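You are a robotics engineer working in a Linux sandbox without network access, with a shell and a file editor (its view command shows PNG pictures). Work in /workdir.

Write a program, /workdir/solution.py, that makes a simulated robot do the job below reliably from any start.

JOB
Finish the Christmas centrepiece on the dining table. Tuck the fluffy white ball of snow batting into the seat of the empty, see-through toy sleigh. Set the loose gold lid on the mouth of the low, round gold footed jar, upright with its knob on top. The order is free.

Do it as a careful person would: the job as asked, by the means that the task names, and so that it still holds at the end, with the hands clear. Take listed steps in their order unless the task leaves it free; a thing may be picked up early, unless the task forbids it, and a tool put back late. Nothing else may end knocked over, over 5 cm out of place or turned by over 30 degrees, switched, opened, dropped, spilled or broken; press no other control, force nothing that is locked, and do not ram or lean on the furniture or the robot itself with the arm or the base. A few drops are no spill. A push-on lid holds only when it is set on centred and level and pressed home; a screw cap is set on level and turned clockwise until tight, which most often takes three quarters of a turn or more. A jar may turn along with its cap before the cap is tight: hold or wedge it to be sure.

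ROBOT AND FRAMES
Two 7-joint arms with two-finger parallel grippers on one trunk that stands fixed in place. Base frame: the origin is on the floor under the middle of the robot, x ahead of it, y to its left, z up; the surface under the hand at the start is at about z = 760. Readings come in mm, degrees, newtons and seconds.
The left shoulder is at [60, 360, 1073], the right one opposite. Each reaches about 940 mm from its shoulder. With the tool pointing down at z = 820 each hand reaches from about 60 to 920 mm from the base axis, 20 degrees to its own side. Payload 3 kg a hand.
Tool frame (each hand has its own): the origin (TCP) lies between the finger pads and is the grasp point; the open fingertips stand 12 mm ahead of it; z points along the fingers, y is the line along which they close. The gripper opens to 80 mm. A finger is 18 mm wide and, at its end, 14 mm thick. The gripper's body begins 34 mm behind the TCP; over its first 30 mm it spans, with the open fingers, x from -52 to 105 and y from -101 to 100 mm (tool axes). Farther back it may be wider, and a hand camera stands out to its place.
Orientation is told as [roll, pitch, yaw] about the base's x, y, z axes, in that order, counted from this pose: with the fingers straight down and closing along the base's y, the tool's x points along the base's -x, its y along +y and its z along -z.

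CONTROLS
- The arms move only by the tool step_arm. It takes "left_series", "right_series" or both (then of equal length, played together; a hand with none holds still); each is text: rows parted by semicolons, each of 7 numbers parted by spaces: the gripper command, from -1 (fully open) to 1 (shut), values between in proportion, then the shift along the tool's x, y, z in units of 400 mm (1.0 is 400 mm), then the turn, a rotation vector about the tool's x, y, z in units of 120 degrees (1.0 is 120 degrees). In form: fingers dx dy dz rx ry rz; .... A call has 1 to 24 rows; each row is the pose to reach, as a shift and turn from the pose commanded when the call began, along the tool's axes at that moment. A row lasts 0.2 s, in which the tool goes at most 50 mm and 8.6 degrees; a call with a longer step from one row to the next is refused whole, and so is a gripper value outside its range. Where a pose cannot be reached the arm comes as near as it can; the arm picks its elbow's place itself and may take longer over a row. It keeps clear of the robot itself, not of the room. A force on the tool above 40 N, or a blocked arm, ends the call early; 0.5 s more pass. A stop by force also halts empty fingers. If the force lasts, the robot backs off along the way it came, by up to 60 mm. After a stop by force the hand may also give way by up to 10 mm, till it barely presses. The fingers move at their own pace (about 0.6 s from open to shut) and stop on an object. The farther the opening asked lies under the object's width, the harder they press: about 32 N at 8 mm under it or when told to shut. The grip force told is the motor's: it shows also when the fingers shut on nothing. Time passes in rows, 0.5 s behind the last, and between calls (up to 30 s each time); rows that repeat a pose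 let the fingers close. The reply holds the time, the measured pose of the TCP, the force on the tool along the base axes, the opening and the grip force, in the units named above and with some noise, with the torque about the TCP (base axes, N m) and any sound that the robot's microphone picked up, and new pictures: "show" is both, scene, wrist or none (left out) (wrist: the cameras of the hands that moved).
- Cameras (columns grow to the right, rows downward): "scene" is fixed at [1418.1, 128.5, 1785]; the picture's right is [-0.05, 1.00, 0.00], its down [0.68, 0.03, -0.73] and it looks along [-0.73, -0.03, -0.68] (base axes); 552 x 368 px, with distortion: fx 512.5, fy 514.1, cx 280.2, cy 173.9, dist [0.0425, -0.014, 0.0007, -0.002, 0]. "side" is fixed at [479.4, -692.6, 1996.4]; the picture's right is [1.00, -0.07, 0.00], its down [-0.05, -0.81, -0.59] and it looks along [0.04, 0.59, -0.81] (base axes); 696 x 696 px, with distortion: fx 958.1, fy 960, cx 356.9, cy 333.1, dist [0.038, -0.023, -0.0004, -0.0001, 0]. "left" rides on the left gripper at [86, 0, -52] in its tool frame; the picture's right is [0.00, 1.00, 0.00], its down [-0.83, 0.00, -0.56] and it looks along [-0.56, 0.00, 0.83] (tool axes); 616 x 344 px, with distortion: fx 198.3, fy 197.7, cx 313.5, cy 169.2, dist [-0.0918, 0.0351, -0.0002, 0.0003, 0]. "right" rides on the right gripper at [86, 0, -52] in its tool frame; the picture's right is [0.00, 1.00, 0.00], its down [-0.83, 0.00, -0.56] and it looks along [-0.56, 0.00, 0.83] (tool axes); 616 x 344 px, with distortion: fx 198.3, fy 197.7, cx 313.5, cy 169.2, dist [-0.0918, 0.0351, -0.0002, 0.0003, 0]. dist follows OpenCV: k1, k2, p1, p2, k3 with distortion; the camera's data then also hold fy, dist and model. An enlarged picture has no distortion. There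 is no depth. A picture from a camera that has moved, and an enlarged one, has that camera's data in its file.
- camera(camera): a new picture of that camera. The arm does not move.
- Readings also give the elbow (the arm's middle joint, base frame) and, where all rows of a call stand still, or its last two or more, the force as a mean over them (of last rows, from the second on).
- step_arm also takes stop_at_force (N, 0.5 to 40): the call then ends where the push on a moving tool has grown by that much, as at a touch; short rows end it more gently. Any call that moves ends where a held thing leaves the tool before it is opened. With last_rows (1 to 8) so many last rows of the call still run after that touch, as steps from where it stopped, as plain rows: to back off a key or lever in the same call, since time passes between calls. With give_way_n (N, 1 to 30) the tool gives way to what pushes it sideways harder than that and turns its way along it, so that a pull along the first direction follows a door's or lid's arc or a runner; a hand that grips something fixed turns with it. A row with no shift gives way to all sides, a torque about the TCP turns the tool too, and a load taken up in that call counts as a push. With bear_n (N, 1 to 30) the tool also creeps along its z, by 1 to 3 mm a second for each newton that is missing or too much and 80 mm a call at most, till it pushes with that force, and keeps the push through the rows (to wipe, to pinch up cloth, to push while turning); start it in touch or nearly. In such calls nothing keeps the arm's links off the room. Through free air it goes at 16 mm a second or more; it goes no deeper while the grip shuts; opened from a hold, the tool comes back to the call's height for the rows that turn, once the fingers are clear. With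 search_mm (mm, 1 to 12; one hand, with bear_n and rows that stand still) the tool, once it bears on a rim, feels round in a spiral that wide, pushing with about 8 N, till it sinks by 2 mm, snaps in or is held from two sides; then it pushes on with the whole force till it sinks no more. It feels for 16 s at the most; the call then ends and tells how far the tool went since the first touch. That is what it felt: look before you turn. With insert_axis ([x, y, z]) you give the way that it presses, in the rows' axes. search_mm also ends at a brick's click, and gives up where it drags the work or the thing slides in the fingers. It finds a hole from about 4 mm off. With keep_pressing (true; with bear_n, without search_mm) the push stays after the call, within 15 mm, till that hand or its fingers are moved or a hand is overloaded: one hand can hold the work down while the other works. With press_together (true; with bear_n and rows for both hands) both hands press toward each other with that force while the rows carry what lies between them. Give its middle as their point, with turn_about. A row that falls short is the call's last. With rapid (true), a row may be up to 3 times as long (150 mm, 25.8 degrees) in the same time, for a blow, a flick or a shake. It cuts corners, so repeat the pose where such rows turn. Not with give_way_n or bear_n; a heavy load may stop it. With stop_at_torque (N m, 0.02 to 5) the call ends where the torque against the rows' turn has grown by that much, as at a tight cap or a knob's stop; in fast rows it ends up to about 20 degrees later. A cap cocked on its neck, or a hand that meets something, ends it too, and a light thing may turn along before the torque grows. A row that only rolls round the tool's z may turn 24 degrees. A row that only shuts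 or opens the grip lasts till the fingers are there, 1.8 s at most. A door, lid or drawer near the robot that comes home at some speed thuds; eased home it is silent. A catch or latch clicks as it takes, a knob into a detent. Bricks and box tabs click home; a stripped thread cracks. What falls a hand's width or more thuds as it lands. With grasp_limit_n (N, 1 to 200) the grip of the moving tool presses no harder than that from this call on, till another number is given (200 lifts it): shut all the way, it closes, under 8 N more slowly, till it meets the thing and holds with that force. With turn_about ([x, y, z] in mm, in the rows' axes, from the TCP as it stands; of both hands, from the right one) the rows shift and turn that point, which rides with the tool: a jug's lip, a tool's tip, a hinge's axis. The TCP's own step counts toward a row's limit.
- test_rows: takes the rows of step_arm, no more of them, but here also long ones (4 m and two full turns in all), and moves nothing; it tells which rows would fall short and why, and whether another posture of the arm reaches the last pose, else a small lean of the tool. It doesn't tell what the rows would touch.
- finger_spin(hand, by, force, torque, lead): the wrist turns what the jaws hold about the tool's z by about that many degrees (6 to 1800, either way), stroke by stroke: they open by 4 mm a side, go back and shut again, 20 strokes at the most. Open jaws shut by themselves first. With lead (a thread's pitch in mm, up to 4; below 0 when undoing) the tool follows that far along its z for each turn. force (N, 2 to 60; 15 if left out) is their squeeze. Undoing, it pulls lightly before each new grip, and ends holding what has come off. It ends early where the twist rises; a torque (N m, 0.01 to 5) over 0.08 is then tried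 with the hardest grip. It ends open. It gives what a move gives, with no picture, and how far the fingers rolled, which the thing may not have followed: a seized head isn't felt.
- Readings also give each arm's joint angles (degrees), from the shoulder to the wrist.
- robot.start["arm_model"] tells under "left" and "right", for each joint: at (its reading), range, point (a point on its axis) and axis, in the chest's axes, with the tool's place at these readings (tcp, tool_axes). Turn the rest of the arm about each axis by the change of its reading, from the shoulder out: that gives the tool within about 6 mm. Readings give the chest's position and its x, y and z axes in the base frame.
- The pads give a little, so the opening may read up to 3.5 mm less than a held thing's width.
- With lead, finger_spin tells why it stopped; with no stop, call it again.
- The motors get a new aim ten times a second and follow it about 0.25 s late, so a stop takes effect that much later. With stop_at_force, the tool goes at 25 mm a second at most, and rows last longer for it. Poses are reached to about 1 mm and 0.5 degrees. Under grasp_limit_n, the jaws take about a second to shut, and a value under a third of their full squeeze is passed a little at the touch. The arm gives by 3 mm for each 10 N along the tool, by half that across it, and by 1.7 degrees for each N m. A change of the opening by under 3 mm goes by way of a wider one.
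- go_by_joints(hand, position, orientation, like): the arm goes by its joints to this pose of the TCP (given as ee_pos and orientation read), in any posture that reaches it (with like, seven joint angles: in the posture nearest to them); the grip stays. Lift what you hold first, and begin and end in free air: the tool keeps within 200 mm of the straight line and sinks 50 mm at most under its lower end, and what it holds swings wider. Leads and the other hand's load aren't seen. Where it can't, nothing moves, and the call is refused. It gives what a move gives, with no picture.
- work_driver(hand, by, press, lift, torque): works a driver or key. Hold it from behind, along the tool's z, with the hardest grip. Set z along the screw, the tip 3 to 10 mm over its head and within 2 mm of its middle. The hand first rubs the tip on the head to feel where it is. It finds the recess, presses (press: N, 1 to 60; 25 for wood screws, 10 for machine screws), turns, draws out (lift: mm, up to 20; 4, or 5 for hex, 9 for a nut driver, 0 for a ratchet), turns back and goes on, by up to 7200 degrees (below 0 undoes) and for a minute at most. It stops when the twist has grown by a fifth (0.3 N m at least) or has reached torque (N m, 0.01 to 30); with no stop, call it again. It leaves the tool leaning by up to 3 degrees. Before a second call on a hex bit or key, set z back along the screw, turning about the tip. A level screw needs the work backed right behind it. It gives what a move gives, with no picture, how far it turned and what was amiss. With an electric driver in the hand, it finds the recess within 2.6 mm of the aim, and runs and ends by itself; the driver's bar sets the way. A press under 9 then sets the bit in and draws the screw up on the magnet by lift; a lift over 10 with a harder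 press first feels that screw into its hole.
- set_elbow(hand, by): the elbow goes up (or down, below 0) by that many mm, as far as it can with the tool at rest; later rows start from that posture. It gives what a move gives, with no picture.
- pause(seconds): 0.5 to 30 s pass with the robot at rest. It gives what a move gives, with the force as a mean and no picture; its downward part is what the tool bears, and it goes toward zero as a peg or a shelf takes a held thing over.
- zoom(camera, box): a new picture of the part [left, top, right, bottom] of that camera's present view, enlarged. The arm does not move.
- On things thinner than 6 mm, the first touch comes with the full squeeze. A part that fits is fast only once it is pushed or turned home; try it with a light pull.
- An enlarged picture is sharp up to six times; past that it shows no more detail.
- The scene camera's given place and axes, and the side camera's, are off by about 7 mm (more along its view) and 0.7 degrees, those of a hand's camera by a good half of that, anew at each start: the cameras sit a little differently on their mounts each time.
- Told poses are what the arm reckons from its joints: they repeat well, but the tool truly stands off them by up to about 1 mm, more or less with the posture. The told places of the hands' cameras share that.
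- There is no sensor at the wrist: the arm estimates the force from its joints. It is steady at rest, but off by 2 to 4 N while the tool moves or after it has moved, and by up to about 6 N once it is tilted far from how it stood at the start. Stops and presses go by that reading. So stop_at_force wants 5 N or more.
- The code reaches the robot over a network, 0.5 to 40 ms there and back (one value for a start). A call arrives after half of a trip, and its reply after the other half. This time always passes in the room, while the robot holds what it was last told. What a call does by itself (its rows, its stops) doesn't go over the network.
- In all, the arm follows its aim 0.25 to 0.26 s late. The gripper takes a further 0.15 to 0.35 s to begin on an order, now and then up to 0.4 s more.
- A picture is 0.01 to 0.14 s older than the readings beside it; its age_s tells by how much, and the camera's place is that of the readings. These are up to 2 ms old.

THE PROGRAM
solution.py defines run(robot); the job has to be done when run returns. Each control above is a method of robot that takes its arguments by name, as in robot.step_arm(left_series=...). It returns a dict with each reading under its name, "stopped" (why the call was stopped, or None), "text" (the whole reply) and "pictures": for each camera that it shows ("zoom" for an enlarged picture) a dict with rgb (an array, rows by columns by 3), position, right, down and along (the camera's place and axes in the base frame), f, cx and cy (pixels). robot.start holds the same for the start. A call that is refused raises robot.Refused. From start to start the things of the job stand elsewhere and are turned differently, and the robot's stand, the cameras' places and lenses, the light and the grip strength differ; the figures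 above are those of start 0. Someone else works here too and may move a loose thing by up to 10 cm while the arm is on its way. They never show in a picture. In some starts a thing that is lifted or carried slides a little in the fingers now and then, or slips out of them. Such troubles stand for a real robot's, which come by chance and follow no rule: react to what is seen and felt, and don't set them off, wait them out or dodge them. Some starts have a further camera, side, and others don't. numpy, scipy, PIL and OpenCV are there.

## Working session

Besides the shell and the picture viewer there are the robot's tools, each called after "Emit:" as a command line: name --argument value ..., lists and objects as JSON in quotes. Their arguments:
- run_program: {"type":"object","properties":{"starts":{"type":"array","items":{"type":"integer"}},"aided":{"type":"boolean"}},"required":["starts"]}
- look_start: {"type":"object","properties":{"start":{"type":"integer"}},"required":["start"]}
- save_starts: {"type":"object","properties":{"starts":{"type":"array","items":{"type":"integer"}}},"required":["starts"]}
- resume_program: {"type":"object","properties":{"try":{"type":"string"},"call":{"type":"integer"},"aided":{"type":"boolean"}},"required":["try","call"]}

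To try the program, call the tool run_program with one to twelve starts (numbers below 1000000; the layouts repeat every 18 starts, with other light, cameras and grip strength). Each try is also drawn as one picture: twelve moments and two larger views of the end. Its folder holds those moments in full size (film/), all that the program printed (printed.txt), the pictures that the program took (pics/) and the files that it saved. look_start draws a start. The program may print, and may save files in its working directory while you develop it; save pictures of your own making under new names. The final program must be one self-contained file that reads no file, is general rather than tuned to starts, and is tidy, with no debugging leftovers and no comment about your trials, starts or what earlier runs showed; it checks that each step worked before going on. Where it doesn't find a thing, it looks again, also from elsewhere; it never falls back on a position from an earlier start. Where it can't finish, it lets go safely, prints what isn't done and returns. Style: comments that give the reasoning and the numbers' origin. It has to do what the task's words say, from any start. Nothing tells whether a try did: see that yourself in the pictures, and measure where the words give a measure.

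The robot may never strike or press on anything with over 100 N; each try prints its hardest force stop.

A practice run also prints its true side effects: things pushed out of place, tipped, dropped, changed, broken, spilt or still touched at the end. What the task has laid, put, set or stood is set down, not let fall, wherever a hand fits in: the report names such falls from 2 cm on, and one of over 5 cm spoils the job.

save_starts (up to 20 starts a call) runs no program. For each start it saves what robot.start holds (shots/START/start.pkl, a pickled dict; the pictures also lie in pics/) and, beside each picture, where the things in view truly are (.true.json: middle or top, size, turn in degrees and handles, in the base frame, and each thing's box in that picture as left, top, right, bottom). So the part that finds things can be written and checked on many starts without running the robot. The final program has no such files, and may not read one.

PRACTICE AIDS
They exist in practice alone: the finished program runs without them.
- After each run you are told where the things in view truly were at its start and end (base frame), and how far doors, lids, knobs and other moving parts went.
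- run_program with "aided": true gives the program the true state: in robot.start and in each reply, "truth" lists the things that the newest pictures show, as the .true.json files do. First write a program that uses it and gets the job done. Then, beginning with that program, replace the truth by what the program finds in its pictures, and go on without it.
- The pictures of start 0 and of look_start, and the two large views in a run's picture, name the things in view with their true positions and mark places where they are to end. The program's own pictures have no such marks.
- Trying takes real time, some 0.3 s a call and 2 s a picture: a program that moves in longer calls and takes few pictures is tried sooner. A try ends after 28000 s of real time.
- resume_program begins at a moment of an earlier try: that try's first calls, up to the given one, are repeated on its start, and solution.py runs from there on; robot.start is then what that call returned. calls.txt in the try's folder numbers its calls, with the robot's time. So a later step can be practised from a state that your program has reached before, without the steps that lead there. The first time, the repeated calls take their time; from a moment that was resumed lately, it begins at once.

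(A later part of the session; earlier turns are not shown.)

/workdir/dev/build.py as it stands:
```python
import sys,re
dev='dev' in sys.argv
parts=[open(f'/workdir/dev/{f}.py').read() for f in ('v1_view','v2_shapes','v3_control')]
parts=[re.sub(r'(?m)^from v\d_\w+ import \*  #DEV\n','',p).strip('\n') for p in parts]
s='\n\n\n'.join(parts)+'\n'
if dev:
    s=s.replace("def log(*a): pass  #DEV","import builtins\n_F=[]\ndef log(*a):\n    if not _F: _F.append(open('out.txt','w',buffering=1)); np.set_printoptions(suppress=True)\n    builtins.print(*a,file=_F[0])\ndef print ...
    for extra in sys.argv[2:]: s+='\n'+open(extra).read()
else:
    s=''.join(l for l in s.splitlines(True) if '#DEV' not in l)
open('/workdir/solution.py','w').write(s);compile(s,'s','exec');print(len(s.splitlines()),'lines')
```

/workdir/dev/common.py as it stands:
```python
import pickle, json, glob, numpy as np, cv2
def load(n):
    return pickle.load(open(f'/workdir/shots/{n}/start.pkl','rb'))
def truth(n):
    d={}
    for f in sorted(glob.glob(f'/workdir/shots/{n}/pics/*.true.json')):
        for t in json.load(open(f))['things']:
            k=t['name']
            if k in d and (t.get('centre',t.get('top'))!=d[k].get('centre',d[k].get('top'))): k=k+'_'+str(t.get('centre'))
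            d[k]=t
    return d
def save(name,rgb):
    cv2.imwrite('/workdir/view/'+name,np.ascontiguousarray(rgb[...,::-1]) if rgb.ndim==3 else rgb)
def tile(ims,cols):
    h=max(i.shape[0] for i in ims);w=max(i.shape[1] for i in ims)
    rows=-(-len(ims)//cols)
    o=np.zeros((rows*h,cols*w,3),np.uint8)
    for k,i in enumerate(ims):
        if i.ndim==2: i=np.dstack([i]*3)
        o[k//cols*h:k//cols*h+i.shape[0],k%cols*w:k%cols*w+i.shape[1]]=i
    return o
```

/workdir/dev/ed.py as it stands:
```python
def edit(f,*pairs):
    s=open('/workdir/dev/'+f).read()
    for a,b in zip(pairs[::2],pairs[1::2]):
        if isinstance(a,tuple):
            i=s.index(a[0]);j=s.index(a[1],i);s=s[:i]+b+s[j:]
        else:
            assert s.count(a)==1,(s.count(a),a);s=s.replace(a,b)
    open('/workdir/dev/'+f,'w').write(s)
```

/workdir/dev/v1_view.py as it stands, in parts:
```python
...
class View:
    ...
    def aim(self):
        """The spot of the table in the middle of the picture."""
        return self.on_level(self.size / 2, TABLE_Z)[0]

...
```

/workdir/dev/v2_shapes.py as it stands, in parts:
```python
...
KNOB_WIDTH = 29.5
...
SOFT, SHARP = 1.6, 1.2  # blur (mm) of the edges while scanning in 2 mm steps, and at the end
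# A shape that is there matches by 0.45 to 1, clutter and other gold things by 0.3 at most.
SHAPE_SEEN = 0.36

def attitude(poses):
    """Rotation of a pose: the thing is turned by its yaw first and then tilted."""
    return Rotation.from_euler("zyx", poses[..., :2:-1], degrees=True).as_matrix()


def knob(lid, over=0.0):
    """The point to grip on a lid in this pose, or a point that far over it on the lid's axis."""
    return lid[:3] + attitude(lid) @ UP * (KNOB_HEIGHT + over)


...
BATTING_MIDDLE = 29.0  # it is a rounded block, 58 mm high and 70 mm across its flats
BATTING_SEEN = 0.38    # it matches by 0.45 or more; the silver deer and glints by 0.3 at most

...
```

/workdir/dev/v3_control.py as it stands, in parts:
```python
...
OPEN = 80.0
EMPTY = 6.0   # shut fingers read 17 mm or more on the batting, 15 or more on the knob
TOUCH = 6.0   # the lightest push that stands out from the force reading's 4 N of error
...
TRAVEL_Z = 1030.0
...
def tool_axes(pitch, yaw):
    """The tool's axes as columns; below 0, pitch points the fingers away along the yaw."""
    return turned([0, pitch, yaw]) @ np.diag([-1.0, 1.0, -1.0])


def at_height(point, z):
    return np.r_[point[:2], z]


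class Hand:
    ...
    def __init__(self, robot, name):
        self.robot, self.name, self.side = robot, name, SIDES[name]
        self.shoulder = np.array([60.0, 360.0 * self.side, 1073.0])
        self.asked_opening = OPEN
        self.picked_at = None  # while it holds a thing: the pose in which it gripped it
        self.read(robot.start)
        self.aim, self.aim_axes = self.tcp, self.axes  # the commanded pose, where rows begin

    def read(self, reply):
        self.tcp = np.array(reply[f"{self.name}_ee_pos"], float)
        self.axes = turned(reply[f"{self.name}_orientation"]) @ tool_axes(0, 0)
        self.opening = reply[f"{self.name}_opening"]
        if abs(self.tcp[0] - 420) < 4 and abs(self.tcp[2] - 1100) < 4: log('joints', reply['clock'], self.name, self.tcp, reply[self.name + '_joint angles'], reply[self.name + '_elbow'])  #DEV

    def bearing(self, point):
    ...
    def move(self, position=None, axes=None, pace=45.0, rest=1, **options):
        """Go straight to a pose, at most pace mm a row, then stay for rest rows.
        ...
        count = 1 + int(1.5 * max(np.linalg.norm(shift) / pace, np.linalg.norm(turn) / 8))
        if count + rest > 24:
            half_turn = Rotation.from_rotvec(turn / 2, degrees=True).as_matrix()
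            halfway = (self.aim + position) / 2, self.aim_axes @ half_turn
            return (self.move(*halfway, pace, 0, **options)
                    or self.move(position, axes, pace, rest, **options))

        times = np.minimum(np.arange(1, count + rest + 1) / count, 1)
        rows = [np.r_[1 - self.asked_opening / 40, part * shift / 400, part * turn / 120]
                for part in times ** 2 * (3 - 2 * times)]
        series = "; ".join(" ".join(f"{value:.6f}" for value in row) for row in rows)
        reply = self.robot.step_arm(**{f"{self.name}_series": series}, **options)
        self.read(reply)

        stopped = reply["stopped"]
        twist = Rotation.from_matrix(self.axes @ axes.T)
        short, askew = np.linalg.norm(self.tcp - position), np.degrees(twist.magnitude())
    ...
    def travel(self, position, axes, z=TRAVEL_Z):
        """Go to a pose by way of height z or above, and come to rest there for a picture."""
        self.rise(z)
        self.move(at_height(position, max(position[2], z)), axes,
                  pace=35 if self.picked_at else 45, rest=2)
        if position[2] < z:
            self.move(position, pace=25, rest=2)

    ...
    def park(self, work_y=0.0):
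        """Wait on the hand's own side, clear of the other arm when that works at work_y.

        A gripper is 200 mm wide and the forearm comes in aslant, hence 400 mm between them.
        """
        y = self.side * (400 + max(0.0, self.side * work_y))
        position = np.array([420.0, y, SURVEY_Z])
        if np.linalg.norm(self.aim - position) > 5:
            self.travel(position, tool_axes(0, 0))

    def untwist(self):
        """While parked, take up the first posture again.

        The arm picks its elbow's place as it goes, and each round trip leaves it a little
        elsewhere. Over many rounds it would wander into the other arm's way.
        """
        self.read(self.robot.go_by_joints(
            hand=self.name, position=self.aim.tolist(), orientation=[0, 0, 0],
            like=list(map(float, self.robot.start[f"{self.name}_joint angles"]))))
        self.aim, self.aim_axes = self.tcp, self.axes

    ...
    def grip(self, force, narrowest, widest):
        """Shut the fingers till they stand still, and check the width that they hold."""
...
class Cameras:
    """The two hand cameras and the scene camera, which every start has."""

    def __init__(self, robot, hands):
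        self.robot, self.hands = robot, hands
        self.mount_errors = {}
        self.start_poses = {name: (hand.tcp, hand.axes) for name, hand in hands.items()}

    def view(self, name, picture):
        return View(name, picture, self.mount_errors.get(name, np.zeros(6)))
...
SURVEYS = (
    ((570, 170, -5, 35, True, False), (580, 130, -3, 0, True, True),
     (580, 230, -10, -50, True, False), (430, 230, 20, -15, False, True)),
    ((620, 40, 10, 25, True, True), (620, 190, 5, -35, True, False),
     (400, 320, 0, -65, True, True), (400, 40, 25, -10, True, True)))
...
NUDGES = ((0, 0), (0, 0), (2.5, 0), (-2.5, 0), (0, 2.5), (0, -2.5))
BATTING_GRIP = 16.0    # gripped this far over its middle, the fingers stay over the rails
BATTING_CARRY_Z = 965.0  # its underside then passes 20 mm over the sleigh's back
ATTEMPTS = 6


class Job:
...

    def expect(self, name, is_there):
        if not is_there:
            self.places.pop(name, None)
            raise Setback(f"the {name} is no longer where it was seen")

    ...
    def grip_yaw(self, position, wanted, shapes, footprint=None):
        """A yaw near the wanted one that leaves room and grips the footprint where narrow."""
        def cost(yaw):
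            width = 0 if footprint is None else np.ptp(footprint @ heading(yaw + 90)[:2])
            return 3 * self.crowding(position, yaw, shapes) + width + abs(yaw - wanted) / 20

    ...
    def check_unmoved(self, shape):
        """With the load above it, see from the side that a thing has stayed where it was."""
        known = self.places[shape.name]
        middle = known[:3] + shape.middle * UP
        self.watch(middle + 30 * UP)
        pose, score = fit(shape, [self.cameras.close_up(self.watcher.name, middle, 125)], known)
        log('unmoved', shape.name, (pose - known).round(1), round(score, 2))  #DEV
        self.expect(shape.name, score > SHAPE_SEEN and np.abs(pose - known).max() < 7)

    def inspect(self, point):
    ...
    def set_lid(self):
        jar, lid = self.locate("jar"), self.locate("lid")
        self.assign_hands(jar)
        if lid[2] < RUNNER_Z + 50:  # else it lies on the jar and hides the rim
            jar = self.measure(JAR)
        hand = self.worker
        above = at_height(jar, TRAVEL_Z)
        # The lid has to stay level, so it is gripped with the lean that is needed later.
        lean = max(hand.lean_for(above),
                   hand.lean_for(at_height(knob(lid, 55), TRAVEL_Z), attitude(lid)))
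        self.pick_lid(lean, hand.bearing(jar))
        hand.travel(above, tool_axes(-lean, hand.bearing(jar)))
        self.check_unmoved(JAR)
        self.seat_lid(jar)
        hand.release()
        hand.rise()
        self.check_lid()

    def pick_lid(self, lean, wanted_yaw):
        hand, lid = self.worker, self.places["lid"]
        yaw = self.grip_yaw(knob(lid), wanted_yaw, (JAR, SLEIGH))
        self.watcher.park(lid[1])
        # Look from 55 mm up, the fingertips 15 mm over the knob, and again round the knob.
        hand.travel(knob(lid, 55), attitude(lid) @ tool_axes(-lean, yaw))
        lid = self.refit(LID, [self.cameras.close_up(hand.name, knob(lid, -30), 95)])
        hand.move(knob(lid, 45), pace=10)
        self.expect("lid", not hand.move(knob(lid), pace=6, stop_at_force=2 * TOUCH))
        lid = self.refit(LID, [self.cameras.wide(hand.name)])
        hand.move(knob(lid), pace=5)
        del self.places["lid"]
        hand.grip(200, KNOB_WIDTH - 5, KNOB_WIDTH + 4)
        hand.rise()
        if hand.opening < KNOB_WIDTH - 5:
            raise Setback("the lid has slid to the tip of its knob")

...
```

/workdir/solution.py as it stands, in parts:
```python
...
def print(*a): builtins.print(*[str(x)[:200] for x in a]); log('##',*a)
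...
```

Emit:
run_program --starts '[36,47,33,35,13,4]'

```text
start 36: the program ran to its end; ended at 356 s after 209 calls; force stops 0; side effects: none; picture: runs/017_start36/film.png
truly, at the start (base frame, mm): tuft of snow batting middle [431.0, -150.0, 789.0]; left sleigh seat top [758.0, -48.0, 795.0], turned -115.0 degrees; jar lid middle [302.0, 151.0, 813.0], turned -87.0 degrees; footed jar middle [740.0, 152.0, 829.0], turned -90.0 degrees; hammered ball ornament middle [616.0, -97.0, 798.0], turned -120.0 degrees; domed urn lid middle [876.0, -320.0, 1281.0], turned -90.0 degrees; tall brass urn middle [876.0, -320.0, 993.0], turned -90.0 degrees; toy sleigh middle [757.0, -49.0, 831.0], turned -115.0 degrees; table runner middle [746.0, -313.0, 761.0], its own corners [[572.0, 605.0, 761.0], [572.0, -1226.0, 761.0], [917.0, -1229.0, 761.0], [917.0, 602.0, 761.0]], 100% lying open; hammered ball ornament middle [637.0, -463.0, 798.0], turned -49.0 degrees; deer figurine middle [727.0, 311.0, 846.0], turned -127.0 degrees
truly, at the end (base frame, mm): tuft of snow batting middle [758.0, -46.0, 824.0]; left sleigh seat top [758.0, -48.0, 795.0], turned -115.0 degrees; jar lid middle [740.0, 153.0, 935.0], turned -82.0 degrees; footed jar middle [740.0, 152.0, 828.0], turned -90.0 degrees; hammered ball ornament middle [637.0, -463.0, 798.0], turned -49.0 degrees; glitter bauble middle [396.0, 813.0, 1035.0], turned -11.0 degrees; deer figurine middle [727.0, 311.0, 846.0], turned -127.0 degrees
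truly, parts that move: lantern door turns from 0 (shut) to 120 (open) degrees: 0 at the start, 0 to 0 on the way, 0 at the end
Setback: stopped in row 10 (left hand): the held thing left the tool; the commanded pose is now the measured one
Setback: the lid has slid to the tip of its knob
Setback: stopped in row 12 (left hand): the held thing left the tool; the commanded pose is now the measured one

start 47: the program ran to its end; ended at 160 s after 89 calls; force stops 0; side effects: none; picture: runs/017_start47/film.png
truly, at the start (base frame, mm): tuft of snow batting middle [431.0, -200.0, 789.0]; left sleigh seat top [758.0, -98.0, 795.0], turned -115.0 degrees; jar lid middle [435.0, -17.0, 813.0], turned -8.0 degrees; footed jar middle [740.0, 102.0, 829.0], turned -90.0 degrees; deer figurine middle [727.0, 261.0, 846.0], turned -127.0 degrees; hammered ball ornament middle [616.0, -147.0, 798.0], turned -120.0 degrees
truly, at the end (base frame, mm): tuft of snow batting middle [758.0, -97.0, 824.0]; jar lid middle [740.0, 102.0, 935.0], turned -10.0 degrees; footed jar middle [740.0, 102.0, 829.0], turned -90.0 degrees; glitter bauble middle [396.0, 763.0, 1035.0], turned -11.0 degrees; hammered ball ornament middle [637.0, -513.0, 798.0], turned -49.0 degrees; hammered ball ornament middle [616.0, -147.0, 798.0], turned -120.0 degrees
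truly, parts that move: lantern door turns from 0 (shut) to 120 (open) degrees: 0 at the start, 0 to 0 on the way, 0 at the end

start 33: the program ran to its end; ended at 158 s after 88 calls; force stops 0; side effects: none; picture: runs/017_start33/film.png
truly, at the start (base frame, mm): tuft of snow batting middle [381.0, -200.0, 789.0]; left sleigh seat top [708.0, -98.0, 795.0], turned -115.0 degrees; jar lid middle [356.0, -62.0, 813.0], turned 154.0 degrees; footed jar middle [690.0, 102.0, 829.0], turned -90.0 degrees; hammered ball ornament middle [566.0, -147.0, 798.0], turned -120.0 degrees; domed urn lid middle [826.0, -370.0, 1281.0], turned -90.0 degrees; tall brass urn middle [826.0, -370.0, 993.0], turned -90.0 degrees; deer figurine middle [677.0, 261.0, 846.0], turned -127.0 degrees; toy sleigh middle [707.0, -99.0, 831.0], turned -115.0 degrees; hammered ball ornament middle [587.0, -513.0, 798.0], turned -49.0 degrees; table runner middle [696.0, -363.0, 761.0], its own corners [[522.0, 555.0, 761.0], [522.0, -1276.0, 761.0], [867.0, -1279.0, 761.0], [867.0, 552.0, 761.0]], 100% lying open
truly, at the end (base frame, mm): tuft of snow batting middle [707.0, -97.0, 824.0]; left sleigh seat top [708.0, -98.0, 795.0], turned -115.0 degrees; jar lid middle [690.0, 102.0, 935.0], turned 154.0 degrees; footed jar middle [690.0, 102.0, 828.0], turned -90.0 degrees; hammered ball ornament middle [587.0, -513.0, 798.0], turned -49.0 degrees; hammered ball ornament middle [566.0, -147.0, 798.0], turned -120.0 degrees; deer figurine middle [677.0, 261.0, 846.0], turned -127.0 degrees; tall brass urn middle [826.0, -370.0, 993.0], turned -90.0 degrees; domed urn lid middle [826.0, -370.0, 1281.0], turned -90.0 degrees; table runner middle [696.0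, -363.0, 761.0], its own corners [[522.0, 555.0, 761.0], [522.0, -1276.0, 761.0], [867.0, -1279.0, 761.0], [867.0, 552.0, 761.0]], 100% lying open
truly, parts that move: lantern door turns from 0 (shut) to 120 (open) degrees: 0 at the start, 0 to 0 on the way, 0 at the end

start 35: the program ran to its end; ended at 205 s after 122 calls; force stops 0; side effects: none; picture: runs/017_start35/film.png
truly, at the start (base frame, mm): tuft of snow batting middle [381.0, -200.0, 789.0]; left sleigh seat top [708.0, -98.0, 795.0], turned -115.0 degrees; jar lid middle [382.0, 97.0, 813.0], turned 170.0 degrees; footed jar middle [690.0, 102.0, 829.0], turned -90.0 degrees; domed urn lid middle [826.0, -370.0, 1281.0], turned -90.0 degrees; tall brass urn middle [825.0, -370.0, 993.0], turned -90.0 degrees; hammered ball ornament middle [566.0, -147.0, 798.0], turned -120.0 degrees; toy sleigh middle [707.0, -99.0, 831.0], turned -115.0 degrees; table runner middle [696.0, -363.0, 761.0], its own corners [[523.0, 555.0, 761.0], [522.0, -1277.0, 761.0], [867.0, -1279.0, 761.0], [868.0, 552.0, 761.0]], 100% lying open; deer figurine middle [677.0, 261.0, 846.0], turned -127.0 degrees
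truly, at the end (base frame, mm): tuft of snow batting middle [709.0, -98.0, 824.0]; jar lid middle [690.0, 102.0, 935.0], turned 171.0 degrees; footed jar middle [690.0, 102.0, 828.0], turned -90.0 degrees; hammered ball ornament middle [587.0, -513.0, 798.0], turned -49.0 degrees; hammered ball ornament middle [566.0, -147.0, 798.0], turned -120.0 degrees; deer figurine middle [677.0, 261.0, 846.0], turned -127.0 degrees; tall brass urn middle [825.0, -370.0, 993.0], turned -90.0 degrees; domed urn lid middle [826.0, -370.0, 1281.0], turned -90.0 degrees; table runner middle [696.0, -363.0, 761.0], its own corners [[523.0, 555.0, 761.0], [522.0, -1277.0, 761.0], [867.0, -1279.0, 761.0], [868.0, 552.0, 761.0]], 100% lying open
truly, parts that move: lantern door turns from 0 (shut) to 120 (open) degrees: 0 at the start, 0 to 0 on the way, 0 at the end
Setback: the lid is no longer where it was seen

start 13: the program ran to its end; ended at 278 s after 164 calls; force stops 0; side effects: none; picture: runs/017_start13/film.png
truly, at the start (base frame, mm): tuft of snow batting middle [431.0, -200.0, 789.0]; left sleigh seat top [758.0, -98.0, 795.0], turned -115.0 degrees; jar lid middle [313.0, 153.0, 813.0], turned 7.0 degrees; footed jar middle [740.0, 102.0, 829.0], turned -90.0 degrees; domed urn lid middle [876.0, -370.0, 1281.0], turned -90.0 degrees; tall brass urn middle [875.0, -370.0, 993.0], turned -90.0 degrees; hammered ball ornament middle [616.0, -147.0, 798.0], turned -120.0 degrees; toy sleigh middle [757.0, -99.0, 831.0], turned -115.0 degrees; deer figurine middle [727.0, 261.0, 846.0], turned -127.0 degrees; table runner middle [746.0, -363.0, 761.0], its own corners [[573.0, 555.0, 761.0], [572.0, -1277.0, 761.0], [917.0, -1279.0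, 761.0], [918.0, 552.0, 761.0]], 100% lying open
truly, at the end (base frame, mm): tuft of snow batting middle [759.0, -98.0, 824.0]; left sleigh seat top [758.0, -98.0, 795.0], turned -115.0 degrees; jar lid middle [740.0, 102.0, 935.0], turned 4.0 degrees; footed jar middle [740.0, 102.0, 829.0], turned -90.0 degrees; glitter bauble middle [396.0, 763.0, 1035.0], turned -11.0 degrees; hammered ball ornament middle [637.0, -513.0, 798.0], turned -49.0 degrees; hammered ball ornament middle [616.0, -147.0, 798.0], turned -120.0 degrees
truly, parts that move: lantern door turns from 0 (shut) to 120 (open) degrees: 0 at the start, 0 to 0 on the way, 0 at the end
Setback: the lid is no longer where it was seen
Setback: stopped in row 11 (left hand): the held thing left the tool; the commanded pose is now the measured one

start 4: the program ran to its end; ended at 211 s after 118 calls; force stops 0; side effects: none; picture: runs/017_start4/film.png
truly, at the start (base frame, mm): tuft of snow batting middle [431.0, -150.0, 789.0]; left sleigh seat top [758.0, -48.0, 795.0], turned -115.0 degrees; jar lid middle [329.0, 110.0, 813.0], turned -15.0 degrees; footed jar middle [740.0, 152.0, 829.0], turned -90.0 degrees; hammered ball ornament middle [616.0, -97.0, 798.0], turned -120.0 degrees; deer figurine middle [727.0, 311.0, 846.0], turned -127.0 degrees; toy sleigh middle [757.0, -49.0, 831.0], turned -115.0 degrees; tall brass urn middle [875.0, -320.0, 993.0], turned -90.0 degrees
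truly, at the end (base frame, mm): tuft of snow batting middle [758.0, -49.0, 824.0]; left sleigh seat top [758.0, -48.0, 795.0], turned -115.0 degrees; jar lid middle [740.0, 151.0, 935.0], turned -22.0 degrees; footed jar middle [740.0, 152.0, 829.0], turned -90.0 degrees; hammered ball ornament middle [637.0, -463.0, 798.0], turned -49.0 degrees; glitter bauble middle [396.0, 813.0, 1035.0], turned -11.0 degrees; deer figurine middle [727.0, 311.0, 846.0], turned -127.0 degrees
truly, parts that move: lantern door turns from 0 (shut) to 120 (open) degrees: 0 at the start, 0 to 0 on the way, 0 at the end
Setback: the lid is no longer where it was seen
```

```bash
cd /workdir/dev; grep "^joints" ../runs/017_start36/out.txt | sed 's/  */ /g' | cut -c8-130 | (head -9; echo ...; tail -6); python stats.py 017 | grep -v "^017" | cut -c1-120 | grep "survey\|lid on\|held \|hang\|seen\|felt\|force"
```

```text
3.1 right [ 419.9 -399.8 1100.3] [2.8, -35.1, -8.0, 147.4, -5.0, 67.4, -1.9] [-54.0, -377.0, 1379.0]
15.7 left [ 420.1 400.4 1100.2] [-7.3, -34.6, 0.7, 147.5, 0.6, 67.1, -7.2] [-51.0, 345.0, 1379.9]
28.8 right [ 419.5 -400.3 1100.5] [-5.9, -34.7, -0.4, 147.4, -0.3, 67.3, -5.9] [-52.0, -349.0, 1380.0]
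72.1 left [ 420.1 400.2 1100.1] [-4.0, -34.8, -2.1, 147.6, -1.4, 66.9, -5.1] [-53.0, 355.1, 1380.0]
73.7 left [ 420. 400.3 1100.3] [-35.6, -38.7, 25.4, 147.0, 16.7, 69.4, -21.3] [-33.1, 250.0, 1365.8]
74.9 right [ 420. -400.2 1099.7] [-23.7, -35.9, 15.3, 147.3, 9.5, 68.0, -14.7] [-41.9, -292.0, 1376.0]
88.0 left [ 419.4 399.8 1099.8] [-47.5, -43.0, 35.1, 146.4, 24.2, 72.5, -28.1] [-17.0, 204.7, 1350.0]
101.2 right [ 419.9 -400. 1100.1] [-34.7, -38.1, 24.6, 146.8, 16.0, 69.7, -20.9] [-32.1, -254.0, 1367.9]
143.2 left [ 421. 399.7 1100.6] [-38.2, -39.0, 27.7, 146.5, 17.9, 70.3, -22.5] [-27.9, 242.1, 1364.9]
...
force              n=456 low [0.2, 0.2, 0.2] 017_start13 med 1.7 high [5.0, 5.1, 5.2] 017_start47
survey jar         n=  6 low [0.78, 0.78, 0.79] 017_start13 med 0.79 high [0.79, 0.81, 0.83] 017_start33
survey sleigh      n=  6 low [0.61, 0.62, 0.63] 017_start47 med 0.63 high [0.63, 0.64, 0.64] 017_start4
survey lid         n= 13 low [0.51, 0.52, 0.54] 017_start13 med 0.55 high [0.57, 0.59, 0.71] 017_start47
survey batting     n=  6 low [0.47, 0.49, 0.5] 017_start35 med 0.51 high [0.51, 0.51, 0.51] 017_start4
held               n= 21 low [0.47, 0.48, 0.49] 017_start35 med 0.55 high [0.6, 0.61, 0.62] 017_start47
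hang               n= 21 low [78.6, 78.8, 78.9] 017_start4 med 84.1 high [86.1, 86.2, 86.5] 017_start47
held tilt          n= 21 low [0.3, 0.3, 0.3] 017_start13 med 0.9 high [2.7, 2.9, 4.7] 017_start36
felt               n=  6 low [-1.7, -1.1, -0.4] 017_start47 med -0.2 high [-0.2, 0.4, 0.4] 017_start4
seen               n=  6 low [-1.4, -1.1, -0.6] 017_start47 med -0.4 high [-0.4, 0.4, 0.7] 017_start4
lid on             n= 12 low [0.56, 0.58, 0.58] 017_start13 med 0.59 high [0.6, 0.61, 0.61] 017_start4
lid on xy          n= 12 low [0.3, 0.4, 0.5] 017_start36 med 0.7 high [0.8, 0.8, 0.9] 017_start35
lid on z           n= 12 low [-0.3, -0.2, 0.0] 017_start47 med 0.3 high [0.7, 0.7, 0.8] 017_start35
lid on tilt        n= 12 low [0.2, 0.2, 0.2] 017_start33 med 0.4 high [0.5, 0.7, 0.8] 017_start47
```

```bash
cd /workdir/dev; python - <<'E'
from ed import edit
edit('v3_control.py',
'''        self.read(robot.start)
''','''        self.parked_joints = None  # the posture in which it first parked
        self.read(robot.start)
''',
'''        self.opening = reply[f"{self.name}_opening"]
''','''        self.opening = reply[f"{self.name}_opening"]
        self.joints = [float(angle) for angle in reply[f"{self.name}_joint angles"]]
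''',
'''            self.travel(position, tool_axes(0, 0))
''','''            self.travel(position, tool_axes(0, 0))
        self.parked_joints = self.parked_joints or self.joints
''',
('        self.read(self.robot.go_by_joints(','        self.aim, self.aim_axes = self.tcp, self.axes\n\n    def set_opening'),
'''        self.read(self.robot.go_by_joints(hand=self.name, position=self.aim.tolist(),
                                          orientation=[0, 0, 0], like=self.parked_joints))
''')
E
python build.py dev; grep -h "^joints" ../runs/017_start*/out.txt | awk '$2<20' | sed 's/  */ /g' | cut -c8-130
```

```text
1147 lines
3.1 right [ 419.8 -400.3 1099.6] [0.8, -34.9, -6.4, 147.5, -3.9, 67.3, -2.9] [-53.0, -370.9, 1379.0]
15.8 left [ 420. 400. 1099.7] [-5.8, -34.7, -0.4, 147.5, -0.4, 67.1, -6.0] [-51.2, 348.9, 1379.9]
2.1 right [ 419.7 -399.9 1099.9] [0.2, -34.8, -5.7, 147.4, -3.5, 67.3, -3.2] [-53.0, -369.1, 1378.9]
14.5 left [ 419.6 400.1 1099.6] [0.0, -34.9, -5.7, 147.6, -3.5, 67.2, -3.0] [-53.0, 367.9, 1379.0]
3.0 right [ 420.1 -399.4 1100. ] [2.7, -35.0, -7.9, 147.4, -4.9, 67.4, -1.9] [-53.9, -377.2, 1379.1]
15.4 left [ 419.2 400.1 1100.2] [-8.7, -34.8, 2.1, 147.5, 1.2, 67.3, -7.3] [-50.9, 340.0, 1380.1]
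3.1 right [ 419.9 -399.8 1100.3] [2.8, -35.1, -8.0, 147.4, -5.0, 67.4, -1.9] [-54.0, -377.0, 1379.0]
15.7 left [ 420.1 400.4 1100.2] [-7.3, -34.6, 0.7, 147.5, 0.6, 67.1, -7.2] [-51.0, 345.0, 1379.9]
3.0 right [ 419.7 -400.1 1099.8] [6.5, -35.4, -11.3, 147.4, -7.1, 67.6, 0.0] [-53.8, -388.8, 1376.8]
15.7 left [ 419.1 400.2 1099.9] [-2.5, -34.8, -3.5, 147.5, -1.9, 67.4, -4.6] [-53.1, 360.0, 1380.0]
2.3 right [ 419.8 -399.8 1099.8] [-0.3, -34.8, -5.3, 147.4, -3.3, 67.3, -3.4] [-53.0, -366.9, 1378.9]
14.8 left [ 419.8 400. 1100.3] [-5.0, -34.8, -1.2, 147.6, -0.7, 67.1, -5.5] [-52.0, 352.1, 1380.1]
```

Emit:
run_program --starts '[36,13,2,6,22,25]'

```text
start 36: the program ran to its end; ended at 210 s after 118 calls; force stops 0; side effects: none; picture: runs/018_start36/film.png
truly, at the start (base frame, mm): tuft of snow batting middle [431.0, -150.0, 789.0]; left sleigh seat top [758.0, -48.0, 795.0], turned -115.0 degrees; jar lid middle [302.0, 151.0, 813.0], turned -87.0 degrees; footed jar middle [740.0, 152.0, 829.0], turned -90.0 degrees; hammered ball ornament middle [616.0, -97.0, 798.0], turned -120.0 degrees; domed urn lid middle [876.0, -320.0, 1281.0], turned -90.0 degrees; tall brass urn middle [876.0, -320.0, 993.0], turned -90.0 degrees; toy sleigh middle [757.0, -49.0, 831.0], turned -115.0 degrees; table runner middle [746.0, -313.0, 761.0], its own corners [[572.0, 605.0, 761.0], [572.0, -1226.0, 761.0], [917.0, -1229.0, 761.0], [917.0, 602.0, 761.0]], 100% lying open; hammered ball ornament middle [637.0, -463.0, 798.0], turned -49.0 degrees; deer figurine middle [727.0, 311.0, 846.0], turned -127.0 degrees
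truly, at the end (base frame, mm): tuft of snow batting middle [758.0, -45.0, 824.0]; left sleigh seat top [758.0, -48.0, 795.0], turned -115.0 degrees; jar lid middle [740.0, 152.0, 935.0], turned -88.0 degrees; footed jar middle [740.0, 152.0, 828.0], turned -90.0 degrees; hammered ball ornament middle [637.0, -463.0, 798.0], turned -49.0 degrees; glitter bauble middle [396.0, 813.0, 1035.0], turned -11.0 degrees; deer figurine middle [727.0, 311.0, 846.0], turned -127.0 degrees
truly, parts that move: lantern door turns from 0 (shut) to 120 (open) degrees: 0 at the start, 0 to 0 on the way, 0 at the end
Setback: the lid is no longer where it was seen

start 13: the program ran to its end; ended at 162 s after 87 calls; force stops 0; side effects: none; picture: runs/018_start13/film.png
truly, at the start (base frame, mm): tuft of snow batting middle [431.0, -200.0, 789.0]; left sleigh seat top [758.0, -98.0, 795.0], turned -115.0 degrees; jar lid middle [313.0, 153.0, 813.0], turned 7.0 degrees; footed jar middle [740.0, 102.0, 829.0], turned -90.0 degrees; domed urn lid middle [876.0, -370.0, 1281.0], turned -90.0 degrees; tall brass urn middle [875.0, -370.0, 993.0], turned -90.0 degrees; hammered ball ornament middle [616.0, -147.0, 798.0], turned -120.0 degrees; toy sleigh middle [757.0, -99.0, 831.0], turned -115.0 degrees; deer figurine middle [727.0, 261.0, 846.0], turned -127.0 degrees; table runner middle [746.0, -363.0, 761.0], its own corners [[573.0, 555.0, 761.0], [572.0, -1277.0, 761.0], [917.0, -1279.0, 761.0], [918.0, 552.0, 761.0]], 100% lying open
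truly, at the end (base frame, mm): tuft of snow batting middle [759.0, -98.0, 824.0]; left sleigh seat top [758.0, -98.0, 795.0], turned -115.0 degrees; jar lid middle [741.0, 102.0, 935.0], turned 7.0 degrees; footed jar middle [740.0, 102.0, 828.0], turned -90.0 degrees; glitter bauble middle [396.0, 763.0, 1035.0], turned -11.0 degrees; hammered ball ornament middle [637.0, -513.0, 798.0], turned -49.0 degrees; hammered ball ornament middle [616.0, -147.0, 798.0], turned -120.0 degrees
truly, parts that move: lantern door turns from 0 (shut) to 120 (open) degrees: 0 at the start, 0 to 0 on the way, 0 at the end

start 2: the program ran to its end; ended at 157 s after 89 calls; force stops 0; side effects: none; picture: runs/018_start2/film.png
truly, at the start (base frame, mm): tuft of snow batting middle [381.0, -200.0, 789.0]; left sleigh seat top [708.0, -98.0, 795.0], turned -115.0 degrees; jar lid middle [310.0, 33.0, 813.0], turned 47.0 degrees; footed jar middle [690.0, 102.0, 829.0], turned -90.0 degrees; domed urn lid middle [826.0, -370.0, 1281.0], turned -90.0 degrees; hammered ball ornament middle [566.0, -147.0, 798.0], turned -120.0 degrees; tall brass urn middle [826.0, -370.0, 993.0], turned -90.0 degrees; deer figurine middle [677.0, 261.0, 846.0], turned -127.0 degrees; toy sleigh middle [707.0, -99.0, 831.0], turned -115.0 degrees; table runner middle [696.0, -363.0, 761.0], its own corners [[522.0, 555.0, 761.0], [522.0, -1276.0, 761.0], [867.0, -1279.0, 761.0], [867.0, 552.0, 761.0]], 100% lying open; hammered ball ornament middle [587.0, -513.0, 798.0], turned -49.0 degrees
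truly, at the end (base frame, mm): tuft of snow batting middle [713.0, -97.0, 824.0]; left sleigh seat top [708.0, -98.0, 795.0], turned -115.0 degrees; jar lid middle [690.0, 102.0, 935.0], turned 47.0 degrees; footed jar middle [690.0, 102.0, 828.0], turned -90.0 degrees; hammered ball ornament middle [587.0, -513.0, 798.0], turned -49.0 degrees; glitter bauble middle [346.0, 763.0, 1035.0], turned -11.0 degrees; hammered ball ornament middle [566.0, -147.0, 798.0], turned -120.0 degrees; deer figurine middle [677.0, 261.0, 846.0], turned -127.0 degrees; tall brass urn middle [826.0, -370.0, 993.0], turned -90.0 degrees; domed urn lid middle [826.0, -370.0, 1281.0], turned -90.0 degrees; table runner middle [696.0, -363.0, 761.0], its own corners [[522.0, 555.0, 761.0], [522.0, -1276.0, 761.0], [867.0, -1279.0, 761.0], [867.0, 552.0, 761.0]], 100% lying open
truly, parts that move: lantern door turns from 0 (shut) to 120 (open) degrees: 0 at the start, 0 to 0 on the way, 0 at the end

start 6: the program ran to its end; ended at 162 s after 88 calls; force stops 0; side effects: none; picture: runs/018_start6/film.png
truly, at the start (base frame, mm): tuft of snow batting middle [481.0, -250.0, 789.0]; left sleigh seat top [808.0, -148.0, 795.0], turned -115.0 degrees; jar lid middle [461.0, -73.0, 813.0], turned -39.0 degrees; footed jar middle [790.0, 52.0, 829.0], turned -90.0 degrees; hammered ball ornament middle [666.0, -197.0, 798.0], turned -120.0 degrees; deer figurine middle [777.0, 211.0, 846.0], turned -127.0 degrees
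truly, at the end (base frame, mm): tuft of snow batting middle [808.0, -146.0, 824.0]; left sleigh seat top [808.0, -148.0, 795.0], turned -115.0 degrees; jar lid middle [790.0, 52.0, 935.0], turned -36.0 degrees; footed jar middle [790.0, 52.0, 829.0], turned -90.0 degrees; hammered ball ornament middle [666.0, -197.0, 798.0], turned -120.0 degrees; hammered ball ornament middle [687.0, -563.0, 798.0], turned -49.0 degrees
truly, parts that move: lantern door turns from 0 (shut) to 120 (open) degrees: 0 at the start, 0 to 0 on the way, 0 at the end

start 22: the program ran to its end; ended at 161 s after 87 calls; force stops 0; side effects: none; picture: runs/018_start22/film.png
truly, at the start (base frame, mm): tuft of snow batting middle [431.0, -150.0, 789.0]; left sleigh seat top [758.0, -48.0, 795.0], turned -115.0 degrees; jar lid middle [329.0, 110.0, 813.0], turned -15.0 degrees; footed jar middle [740.0, 152.0, 829.0], turned -90.0 degrees; domed urn lid middle [876.0, -320.0, 1281.0], turned -90.0 degrees; tall brass urn middle [875.0, -320.0, 993.0], turned -90.0 degrees; hammered ball ornament middle [616.0, -97.0, 798.0], turned -120.0 degrees; toy sleigh middle [757.0, -49.0, 831.0], turned -115.0 degrees
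truly, at the end (base frame, mm): tuft of snow batting middle [758.0, -49.0, 824.0]; left sleigh seat top [758.0, -48.0, 795.0], turned -115.0 degrees; jar lid middle [741.0, 152.0, 935.0], turned -12.0 degrees; footed jar middle [740.0, 152.0, 829.0], turned -90.0 degrees; hammered ball ornament middle [637.0, -463.0, 798.0], turned -49.0 degrees; deer figurine middle [727.0, 311.0, 846.0], turned -127.0 degrees
truly, parts that move: lantern door turns from 0 (shut) to 120 (open) degrees: 0 at the start, 0 to 0 on the way, 0 at the end

start 25: the program ran to its end; ended at 164 s after 88 calls; force stops 0; side effects: none; picture: runs/018_start25/film.png
truly, at the start (base frame, mm): tuft of snow batting middle [381.0, -250.0, 789.0]; left sleigh seat top [708.0, -148.0, 795.0], turned -115.0 degrees; jar lid middle [400.0, -40.0, 813.0], turned -92.0 degrees; footed jar middle [690.0, 52.0, 829.0], turned -90.0 degrees; hammered ball ornament middle [566.0, -197.0, 798.0], turned -120.0 degrees; domed urn lid middle [826.0, -420.0, 1281.0], turned -90.0 degrees; tall brass urn middle [825.0, -420.0, 993.0], turned -90.0 degrees; deer figurine middle [677.0, 211.0, 846.0], turned -127.0 degrees; toy sleigh middle [707.0, -149.0, 831.0], turned -115.0 degrees; hammered ball ornament middle [587.0, -563.0, 798.0], turned -49.0 degrees; table runner middle [696.0, -413.0, 761.0], its own corners [[523.0, 505.0, 761.0], [522.0, -1327.0, 761.0], [867.0, -1329.0, 761.0], [867.0, 502.0, 761.0]], 100% lying open
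truly, at the end (base frame, mm): tuft of snow batting middle [707.0, -148.0, 824.0]; left sleigh seat top [708.0, -148.0, 795.0], turned -115.0 degrees; jar lid middle [691.0, 52.0, 935.0], turned -92.0 degrees; footed jar middle [690.0, 52.0, 829.0], turned -90.0 degrees; glitter bauble middle [346.0, 713.0, 1035.0], turned -11.0 degrees; hammered ball ornament middle [587.0, -563.0, 798.0], turned -49.0 degrees; hammered ball ornament middle [566.0, -197.0, 798.0], turned -120.0 degrees; tall brass urn middle [825.0, -420.0, 993.0], turned -90.0 degrees; domed urn lid middle [826.0, -420.0, 1281.0], turned -90.0 degrees; table runner middle [696.0, -413.0, 761.0], its own corners [[523.0, 505.0, 761.0], [522.0, -1327.0, 761.0], [867.0, -1329.0, 761.0], [867.0, 502.0, 761.0]], 100% lying open; deer figurine middle [677.0, 211.0, 846.0], turned -127.0 degrees
truly, parts that move: lantern door turns from 0 (shut) to 120 (open) degrees: 0 at the start, 0 to 0 on the way, 0 at the end
```

```bash
cd /workdir/dev; grep "^joints" ../runs/018_start36/out.txt | sed 's/  */ /g' | cut -c8-130; grep "^joints" ../runs/018_start25/out.txt | sed 's/  */ /g' | cut -c8-130 | tail -4
```

```text
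3.1 right [ 419.9 -399.8 1100.3] [2.8, -35.1, -8.0, 147.4, -5.0, 67.4, -1.9] [-54.0, -377.0, 1379.0]
15.7 left [ 420. 400.6 1099.9] [-7.4, -34.7, 0.9, 147.6, 0.5, 66.9, -7.0] [-51.0, 344.0, 1379.9]
28.8 right [ 419.5 -399.9 1100. ] [-5.9, -34.7, -0.5, 147.4, -0.1, 67.4, -6.2] [-51.0, -349.0, 1380.0]
57.3 left [ 420.2 399.5 1100.2] [-4.7, -34.6, -1.3, 147.4, -1.0, 67.3, -5.6] [-51.9, 352.9, 1380.0]
58.0 left [ 420.2 399.7 1100.1] [-6.4, -34.6, 0.1, 147.4, -0.1, 67.2, -6.4] [-51.1, 347.0, 1380.0]
59.0 right [ 419.8 -399.8 1100. ] [1.8, -34.9, -7.2, 147.4, -4.3, 67.5, -2.5] [-52.9, -374.0, 1378.9]
72.1 left [ 420.1 400.4 1100.7] [-16.0, -34.8, 8.5, 147.1, 5.2, 67.8, -11.0] [-46.0, 317.2, 1379.1]
85.3 right [ 418.9 -399.7 1100.1] [-6.8, -34.7, 0.4, 147.4, 0.3, 67.5, -6.7] [-51.1, -346.0, 1380.0]
141.0 left [ 420. 399.6 1100.8] [-20.2, -35.4, 12.2, 147.2, 7.6, 67.9, -13.0] [-44.0, 303.0, 1376.9]
193.7 right [ 420.1 -400.4 1099.4] [0.4, -34.8, -6.1, 147.5, -3.5, 67.1, -3.1] [-53.0, -370.2, 1379.0]
204.5 right [ 419.8 -400.1 1099.2] [-0.1, -34.7, -5.4, 147.4, -3.4, 67.3, -3.2] [-52.0, -368.1, 1380.1]
207.6 left [ 420.3 400.1 1100. ] [-22.2, -35.8, 14.0, 147.4, 8.7, 67.6, -14.1] [-43.9, 295.9, 1376.0]
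208.8 left [ 420.4 400. 1100.5] [-7.0, -34.7, 0.6, 147.5, 0.3, 67.0, -6.6] [-50.8, 345.1, 1380.2]
209.5 right [ 419.9 -399.9 1099.3] [1.7, -34.8, -7.1, 147.4, -4.4, 67.4, -2.3] [-53.0, -373.9, 1379.0]
158.9 right [ 419.8 -400.8 1100.3] [-5.2, -34.9, -1.1, 147.7, -0.7, 66.9, -5.7] [-53.2, -351.0, 1379.1]
162.4 left [ 420.1 399.7 1100.5] [-3.7, -34.7, -2.3, 147.4, -1.3, 67.3, -5.1] [-52.0, 356.1, 1380.0]
163.2 left [ 420.2 399.6 1100.5] [-3.7, -34.7, -2.3, 147.4, -1.3, 67.3, -5.1] [-52.0, 356.1, 1380.0]
163.9 right [ 419.9 -400.4 1100.1] [-3.9, -34.6, -2.3, 147.3, -1.2, 67.3, -5.2] [-51.1, -355.7, 1380.0]
```

```bash
cd /workdir/dev; cat > t_urn.py <<'E'
from common import *
from v3_control import *
st=set();H=[]
for n in range(18):
    t=truth(n); s=load(n)
    st.add(tuple(np.round(t['footed jar']['centre'][:2],-1))); H.append(list(s['left_ee_pos'])+list(s['right_ee_pos']))
    if 'tall brass urn' in t: size=t['tall brass urn']['size']
print(sorted(st),size); print(np.min(H,0),np.max(H,0))
for jar in [(690,152),(690,102),(740,152),(640,152),(690,202)]:
    urn=np.array([jar[0]+136,jar[1]-472,0]); out=[]
    for S in SURVEYS:
        for x,y,p,yaw,*_ in S:
            A=tool_axes(p,-yaw); pts=np.array([[a,b,c] for a in np.linspace(-52,105,9) for b in np.linspace(-105,105,15) for c in (-34,-64,-120)])@A.T+[x,-y,1100]
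            out.append(round(np.hypot(*(pts-urn)[:,:2].T).min()-size[0]/2))
    print(jar,out)
E
python t_urn.py
```

```text
[(np.float64(690.0), np.float64(50.0)), (np.float64(690.0), np.float64(100.0)), (np.float64(740.0), np.float64(50.0)), (np.float64(740.0), np.float64(100.0)), (np.float64(740.0), np.float64(150.0)), (np.float64(790.0), np.float64(50.0)), (np.float64(790.0), np.float64(100.0))] [205.0, 195.0, 461.0]
[ 474.9  144.2 1118.3  507.3 -402.1 1112.5] [ 627.3  326.7 1215.5  661.6 -132.4 1210.8]
(690, 152) [144, 111, 45, 180, 139, 21, 206, 264]
(690, 102) [173, 135, 71, 186, 173, 58, 211, 293]
(740, 152) [185, 158, 93, 230, 179, 63, 256, 307]
(640, 152) [103, 66, 1, 130, 103, -12, 156, 223]
(690, 202) [116, 96, 34, 182, 110, -3, 210, 240]
```

```bash
cd /workdir/dev; python - <<'E'
from ed import edit
edit('v3_control.py',
'((620, 40, 10, 25, True, True), (620, 190, 5, -35, True, False),','((600, 40, 10, 25, True, True), (580, 170, 0, -35, True, False),',
'"""The two hand cameras and the scene camera, which every start has."""','"""The two hand cameras and the scene camera; the side camera is not always there."""',
'''EMPTY = 6.0   # shut''','''FULL_GRIP = 200  # this grasp limit is none at all
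EMPTY = 6.0   # shut''',
'hand.grip(200, KNOB_WIDTH - 5, KNOB_WIDTH + 4)','''# The pads give by up to 3.5 mm. The knob's tip is half as wide, its collar twice.
        hand.grip(FULL_GRIP, KNOB_WIDTH - 5, KNOB_WIDTH + 4)''',
'at_height(knob(lid, 55), TRAVEL_Z), attitude(lid)))','at_height(knob(lid, KNOB_HOVER), TRAVEL_Z), attitude(lid)))',
'''        # Look from 55 mm up, the fingertips 15 mm over the knob, and again round the knob.
        hand.travel(knob(lid, 55), attitude''','''        # It may have been moved meanwhile: look from just above, and again round the knob.
        hand.travel(knob(lid, KNOB_HOVER), attitude''',
'hand.move(knob(lid, 45), pace=10)','hand.move(knob(lid, KNOB_HOVER - 10), pace=10)',
'''BATTING_GRIP = 16.0    # gripped this far over its middle, the fingers stay over the rails
BATTING_CARRY_Z = 965.0  # its underside then passes 20 mm over the sleigh's back
ATTEMPTS = 6
''','''KNOB_HOVER = 55.0        # this far over the grip, the fingertips are 15 mm over the knob
BATTING_GRIP = 16.0      # gripped this far over its middle, the fingers stay over the rails
BATTING_CARRY_Z = 965.0  # its underside then passes 20 mm over the sleigh's back
ATTEMPTS = 6             # a thing may be moved, and slip more than once, within one step
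''',
'''        def cost(yaw):
''','''        def cost(yaw):  # in mm of width; room counts most, and the wish only settles ties
''',
'''        self.expect(shape.name, score > SHAPE_SEEN and np.abs(pose - known).max() < 7)
''','''        # From this far and this flat, the two hands' measures may differ by up to 5 mm.
        self.expect(shape.name, score > SHAPE_SEEN and np.abs(pose - known).max() < 7)
''',
'''    def expect(self, name, is_there):
''','''    def expect(self, name, is_there):
        """Unless the thing is there, forget its place, so that it is looked for afresh."""
''',
'''        rows = [np.r_[1 - self''','''        # Rows count the grip from -1 (80 mm) to 1, shifts in 400 mm and turns in 120 degrees.
        rows = [np.r_[1 - self''')
edit('v2_shapes.py',
'# A shape that is there matches by 0.45 to 1, clutter and other gold things by 0.3 at most.\n',
'# Reflections wash out up to half of a shape\'s edges, so one that is there matches by 0.45 or\n# more. Clutter and other gold things share less than a third of them.\n',
'''BATTING_SEEN = 0.38    # it matches by 0.45 or more; the silver deer and glints by 0.3 at most''',
'''BATTING_SEEN = 0.38    # between white all round (0.45 or more) and silver or a glint (0.3)''')
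E
python t_urn.py | tail -5; python build.py; cd ..; awk 'length>96{print FILENAME": "FNR": "length}' solution.py; python -m pyflakes solution.py 2>&1 | head; grep -n -i "log(\|DEV\|open(\|truth\|trial run\|start " solution.py; python - <<'E'
import re,ast
s=open('/workdir/solution.py').read();t=ast.parse(s)
names={n.name for n in ast.walk(t) if isinstance(n,(ast.FunctionDef,ast.ClassDef))}|{x.id for n in t.body if isinstance(n,ast.Assign) for x in ast.walk(n.targets[0]) if isinstance(x,ast.Name)}
print([n for n in names if len(re.findall(r'\b'+n+r'\b',s))<2])
E
sed -n '/^# The job/,/def survey/p' solution.py
```

```text
(690, 152) [144, 111, 45, 180, 154, 69, 206, 264]
(690, 102) [173, 135, 71, 186, 187, 100, 211, 293]
(740, 152) [185, 158, 93, 230, 196, 112, 256, 307]
(640, 152) [103, 66, 1, 130, 116, 30, 156, 223]
(690, 202) [116, 96, 34, 182, 128, 47, 210, 240]
1134 lines
solution.py: 338: 97
solution.py: 604: 97
python3.13: No module named pyflakes
65:        self.log = np.log(picture["rgb"].astype(np.float32) + 12)
240:        pieces.append((start + np.outer((np.arange(count) + 0.5) / count, run),
[]
# The job
# --------------------------------------------------------------------------------------

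# Stations of the left hand (the right one mirrors them): x, y, pitch, yaw, and whether an
# enlarged and a wide picture are taken. Three look at the far half of the table over 85
# degrees of yaw, as the calibration needs; the last looks down at the near half. The second
# round is for what the first has missed.
SURVEYS = (
    ((570, 170, -5, 35, True, False), (580, 130, -3, 0, True, True),
     (580, 230, -10, -50, True, False), (430, 230, 20, -15, False, True)),
    ((600, 40, 10, 25, True, True), (580, 170, 0, -35, True, False),
     (400, 320, 0, -65, True, True), (400, 40, 25, -10, True, True)))
SURVEY_BOX = [150, 60, 466, 236]  # the middle of a hand's picture, above its fingers

# If the lid catches on the rim it is measured and tried once more, then tried by its play
# of 2.5 mm to each side.
NUDGES = ((0, 0), (0, 0), (2.5, 0), (-2.5, 0), (0, 2.5), (0, -2.5))
KNOB_HOVER = 55.0        # this far over the grip, the fingertips are 15 mm over the knob
BATTING_GRIP = 16.0      # gripped this far over its middle, the fingers stay over the rails
BATTING_CARRY_Z = 965.0  # its underside then passes 20 mm over the sleigh's back
ATTEMPTS = 6             # a thing may be moved, and slip more than once, within one step


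class Job:
    """What is known of the table, and the two steps with their checks."""

    def __init__(self, robot):
        self.robot = robot
        self.hands = {name: Hand(robot, name) for name in SIDES}
        self.cameras = Cameras(robot, self.hands)
        self.worker, self.watcher = self.hands.values()
        self.places = {}  # by name: pose of a shape, middle of the batting

    # ----- finding things -----

    def survey(self, stations):
```

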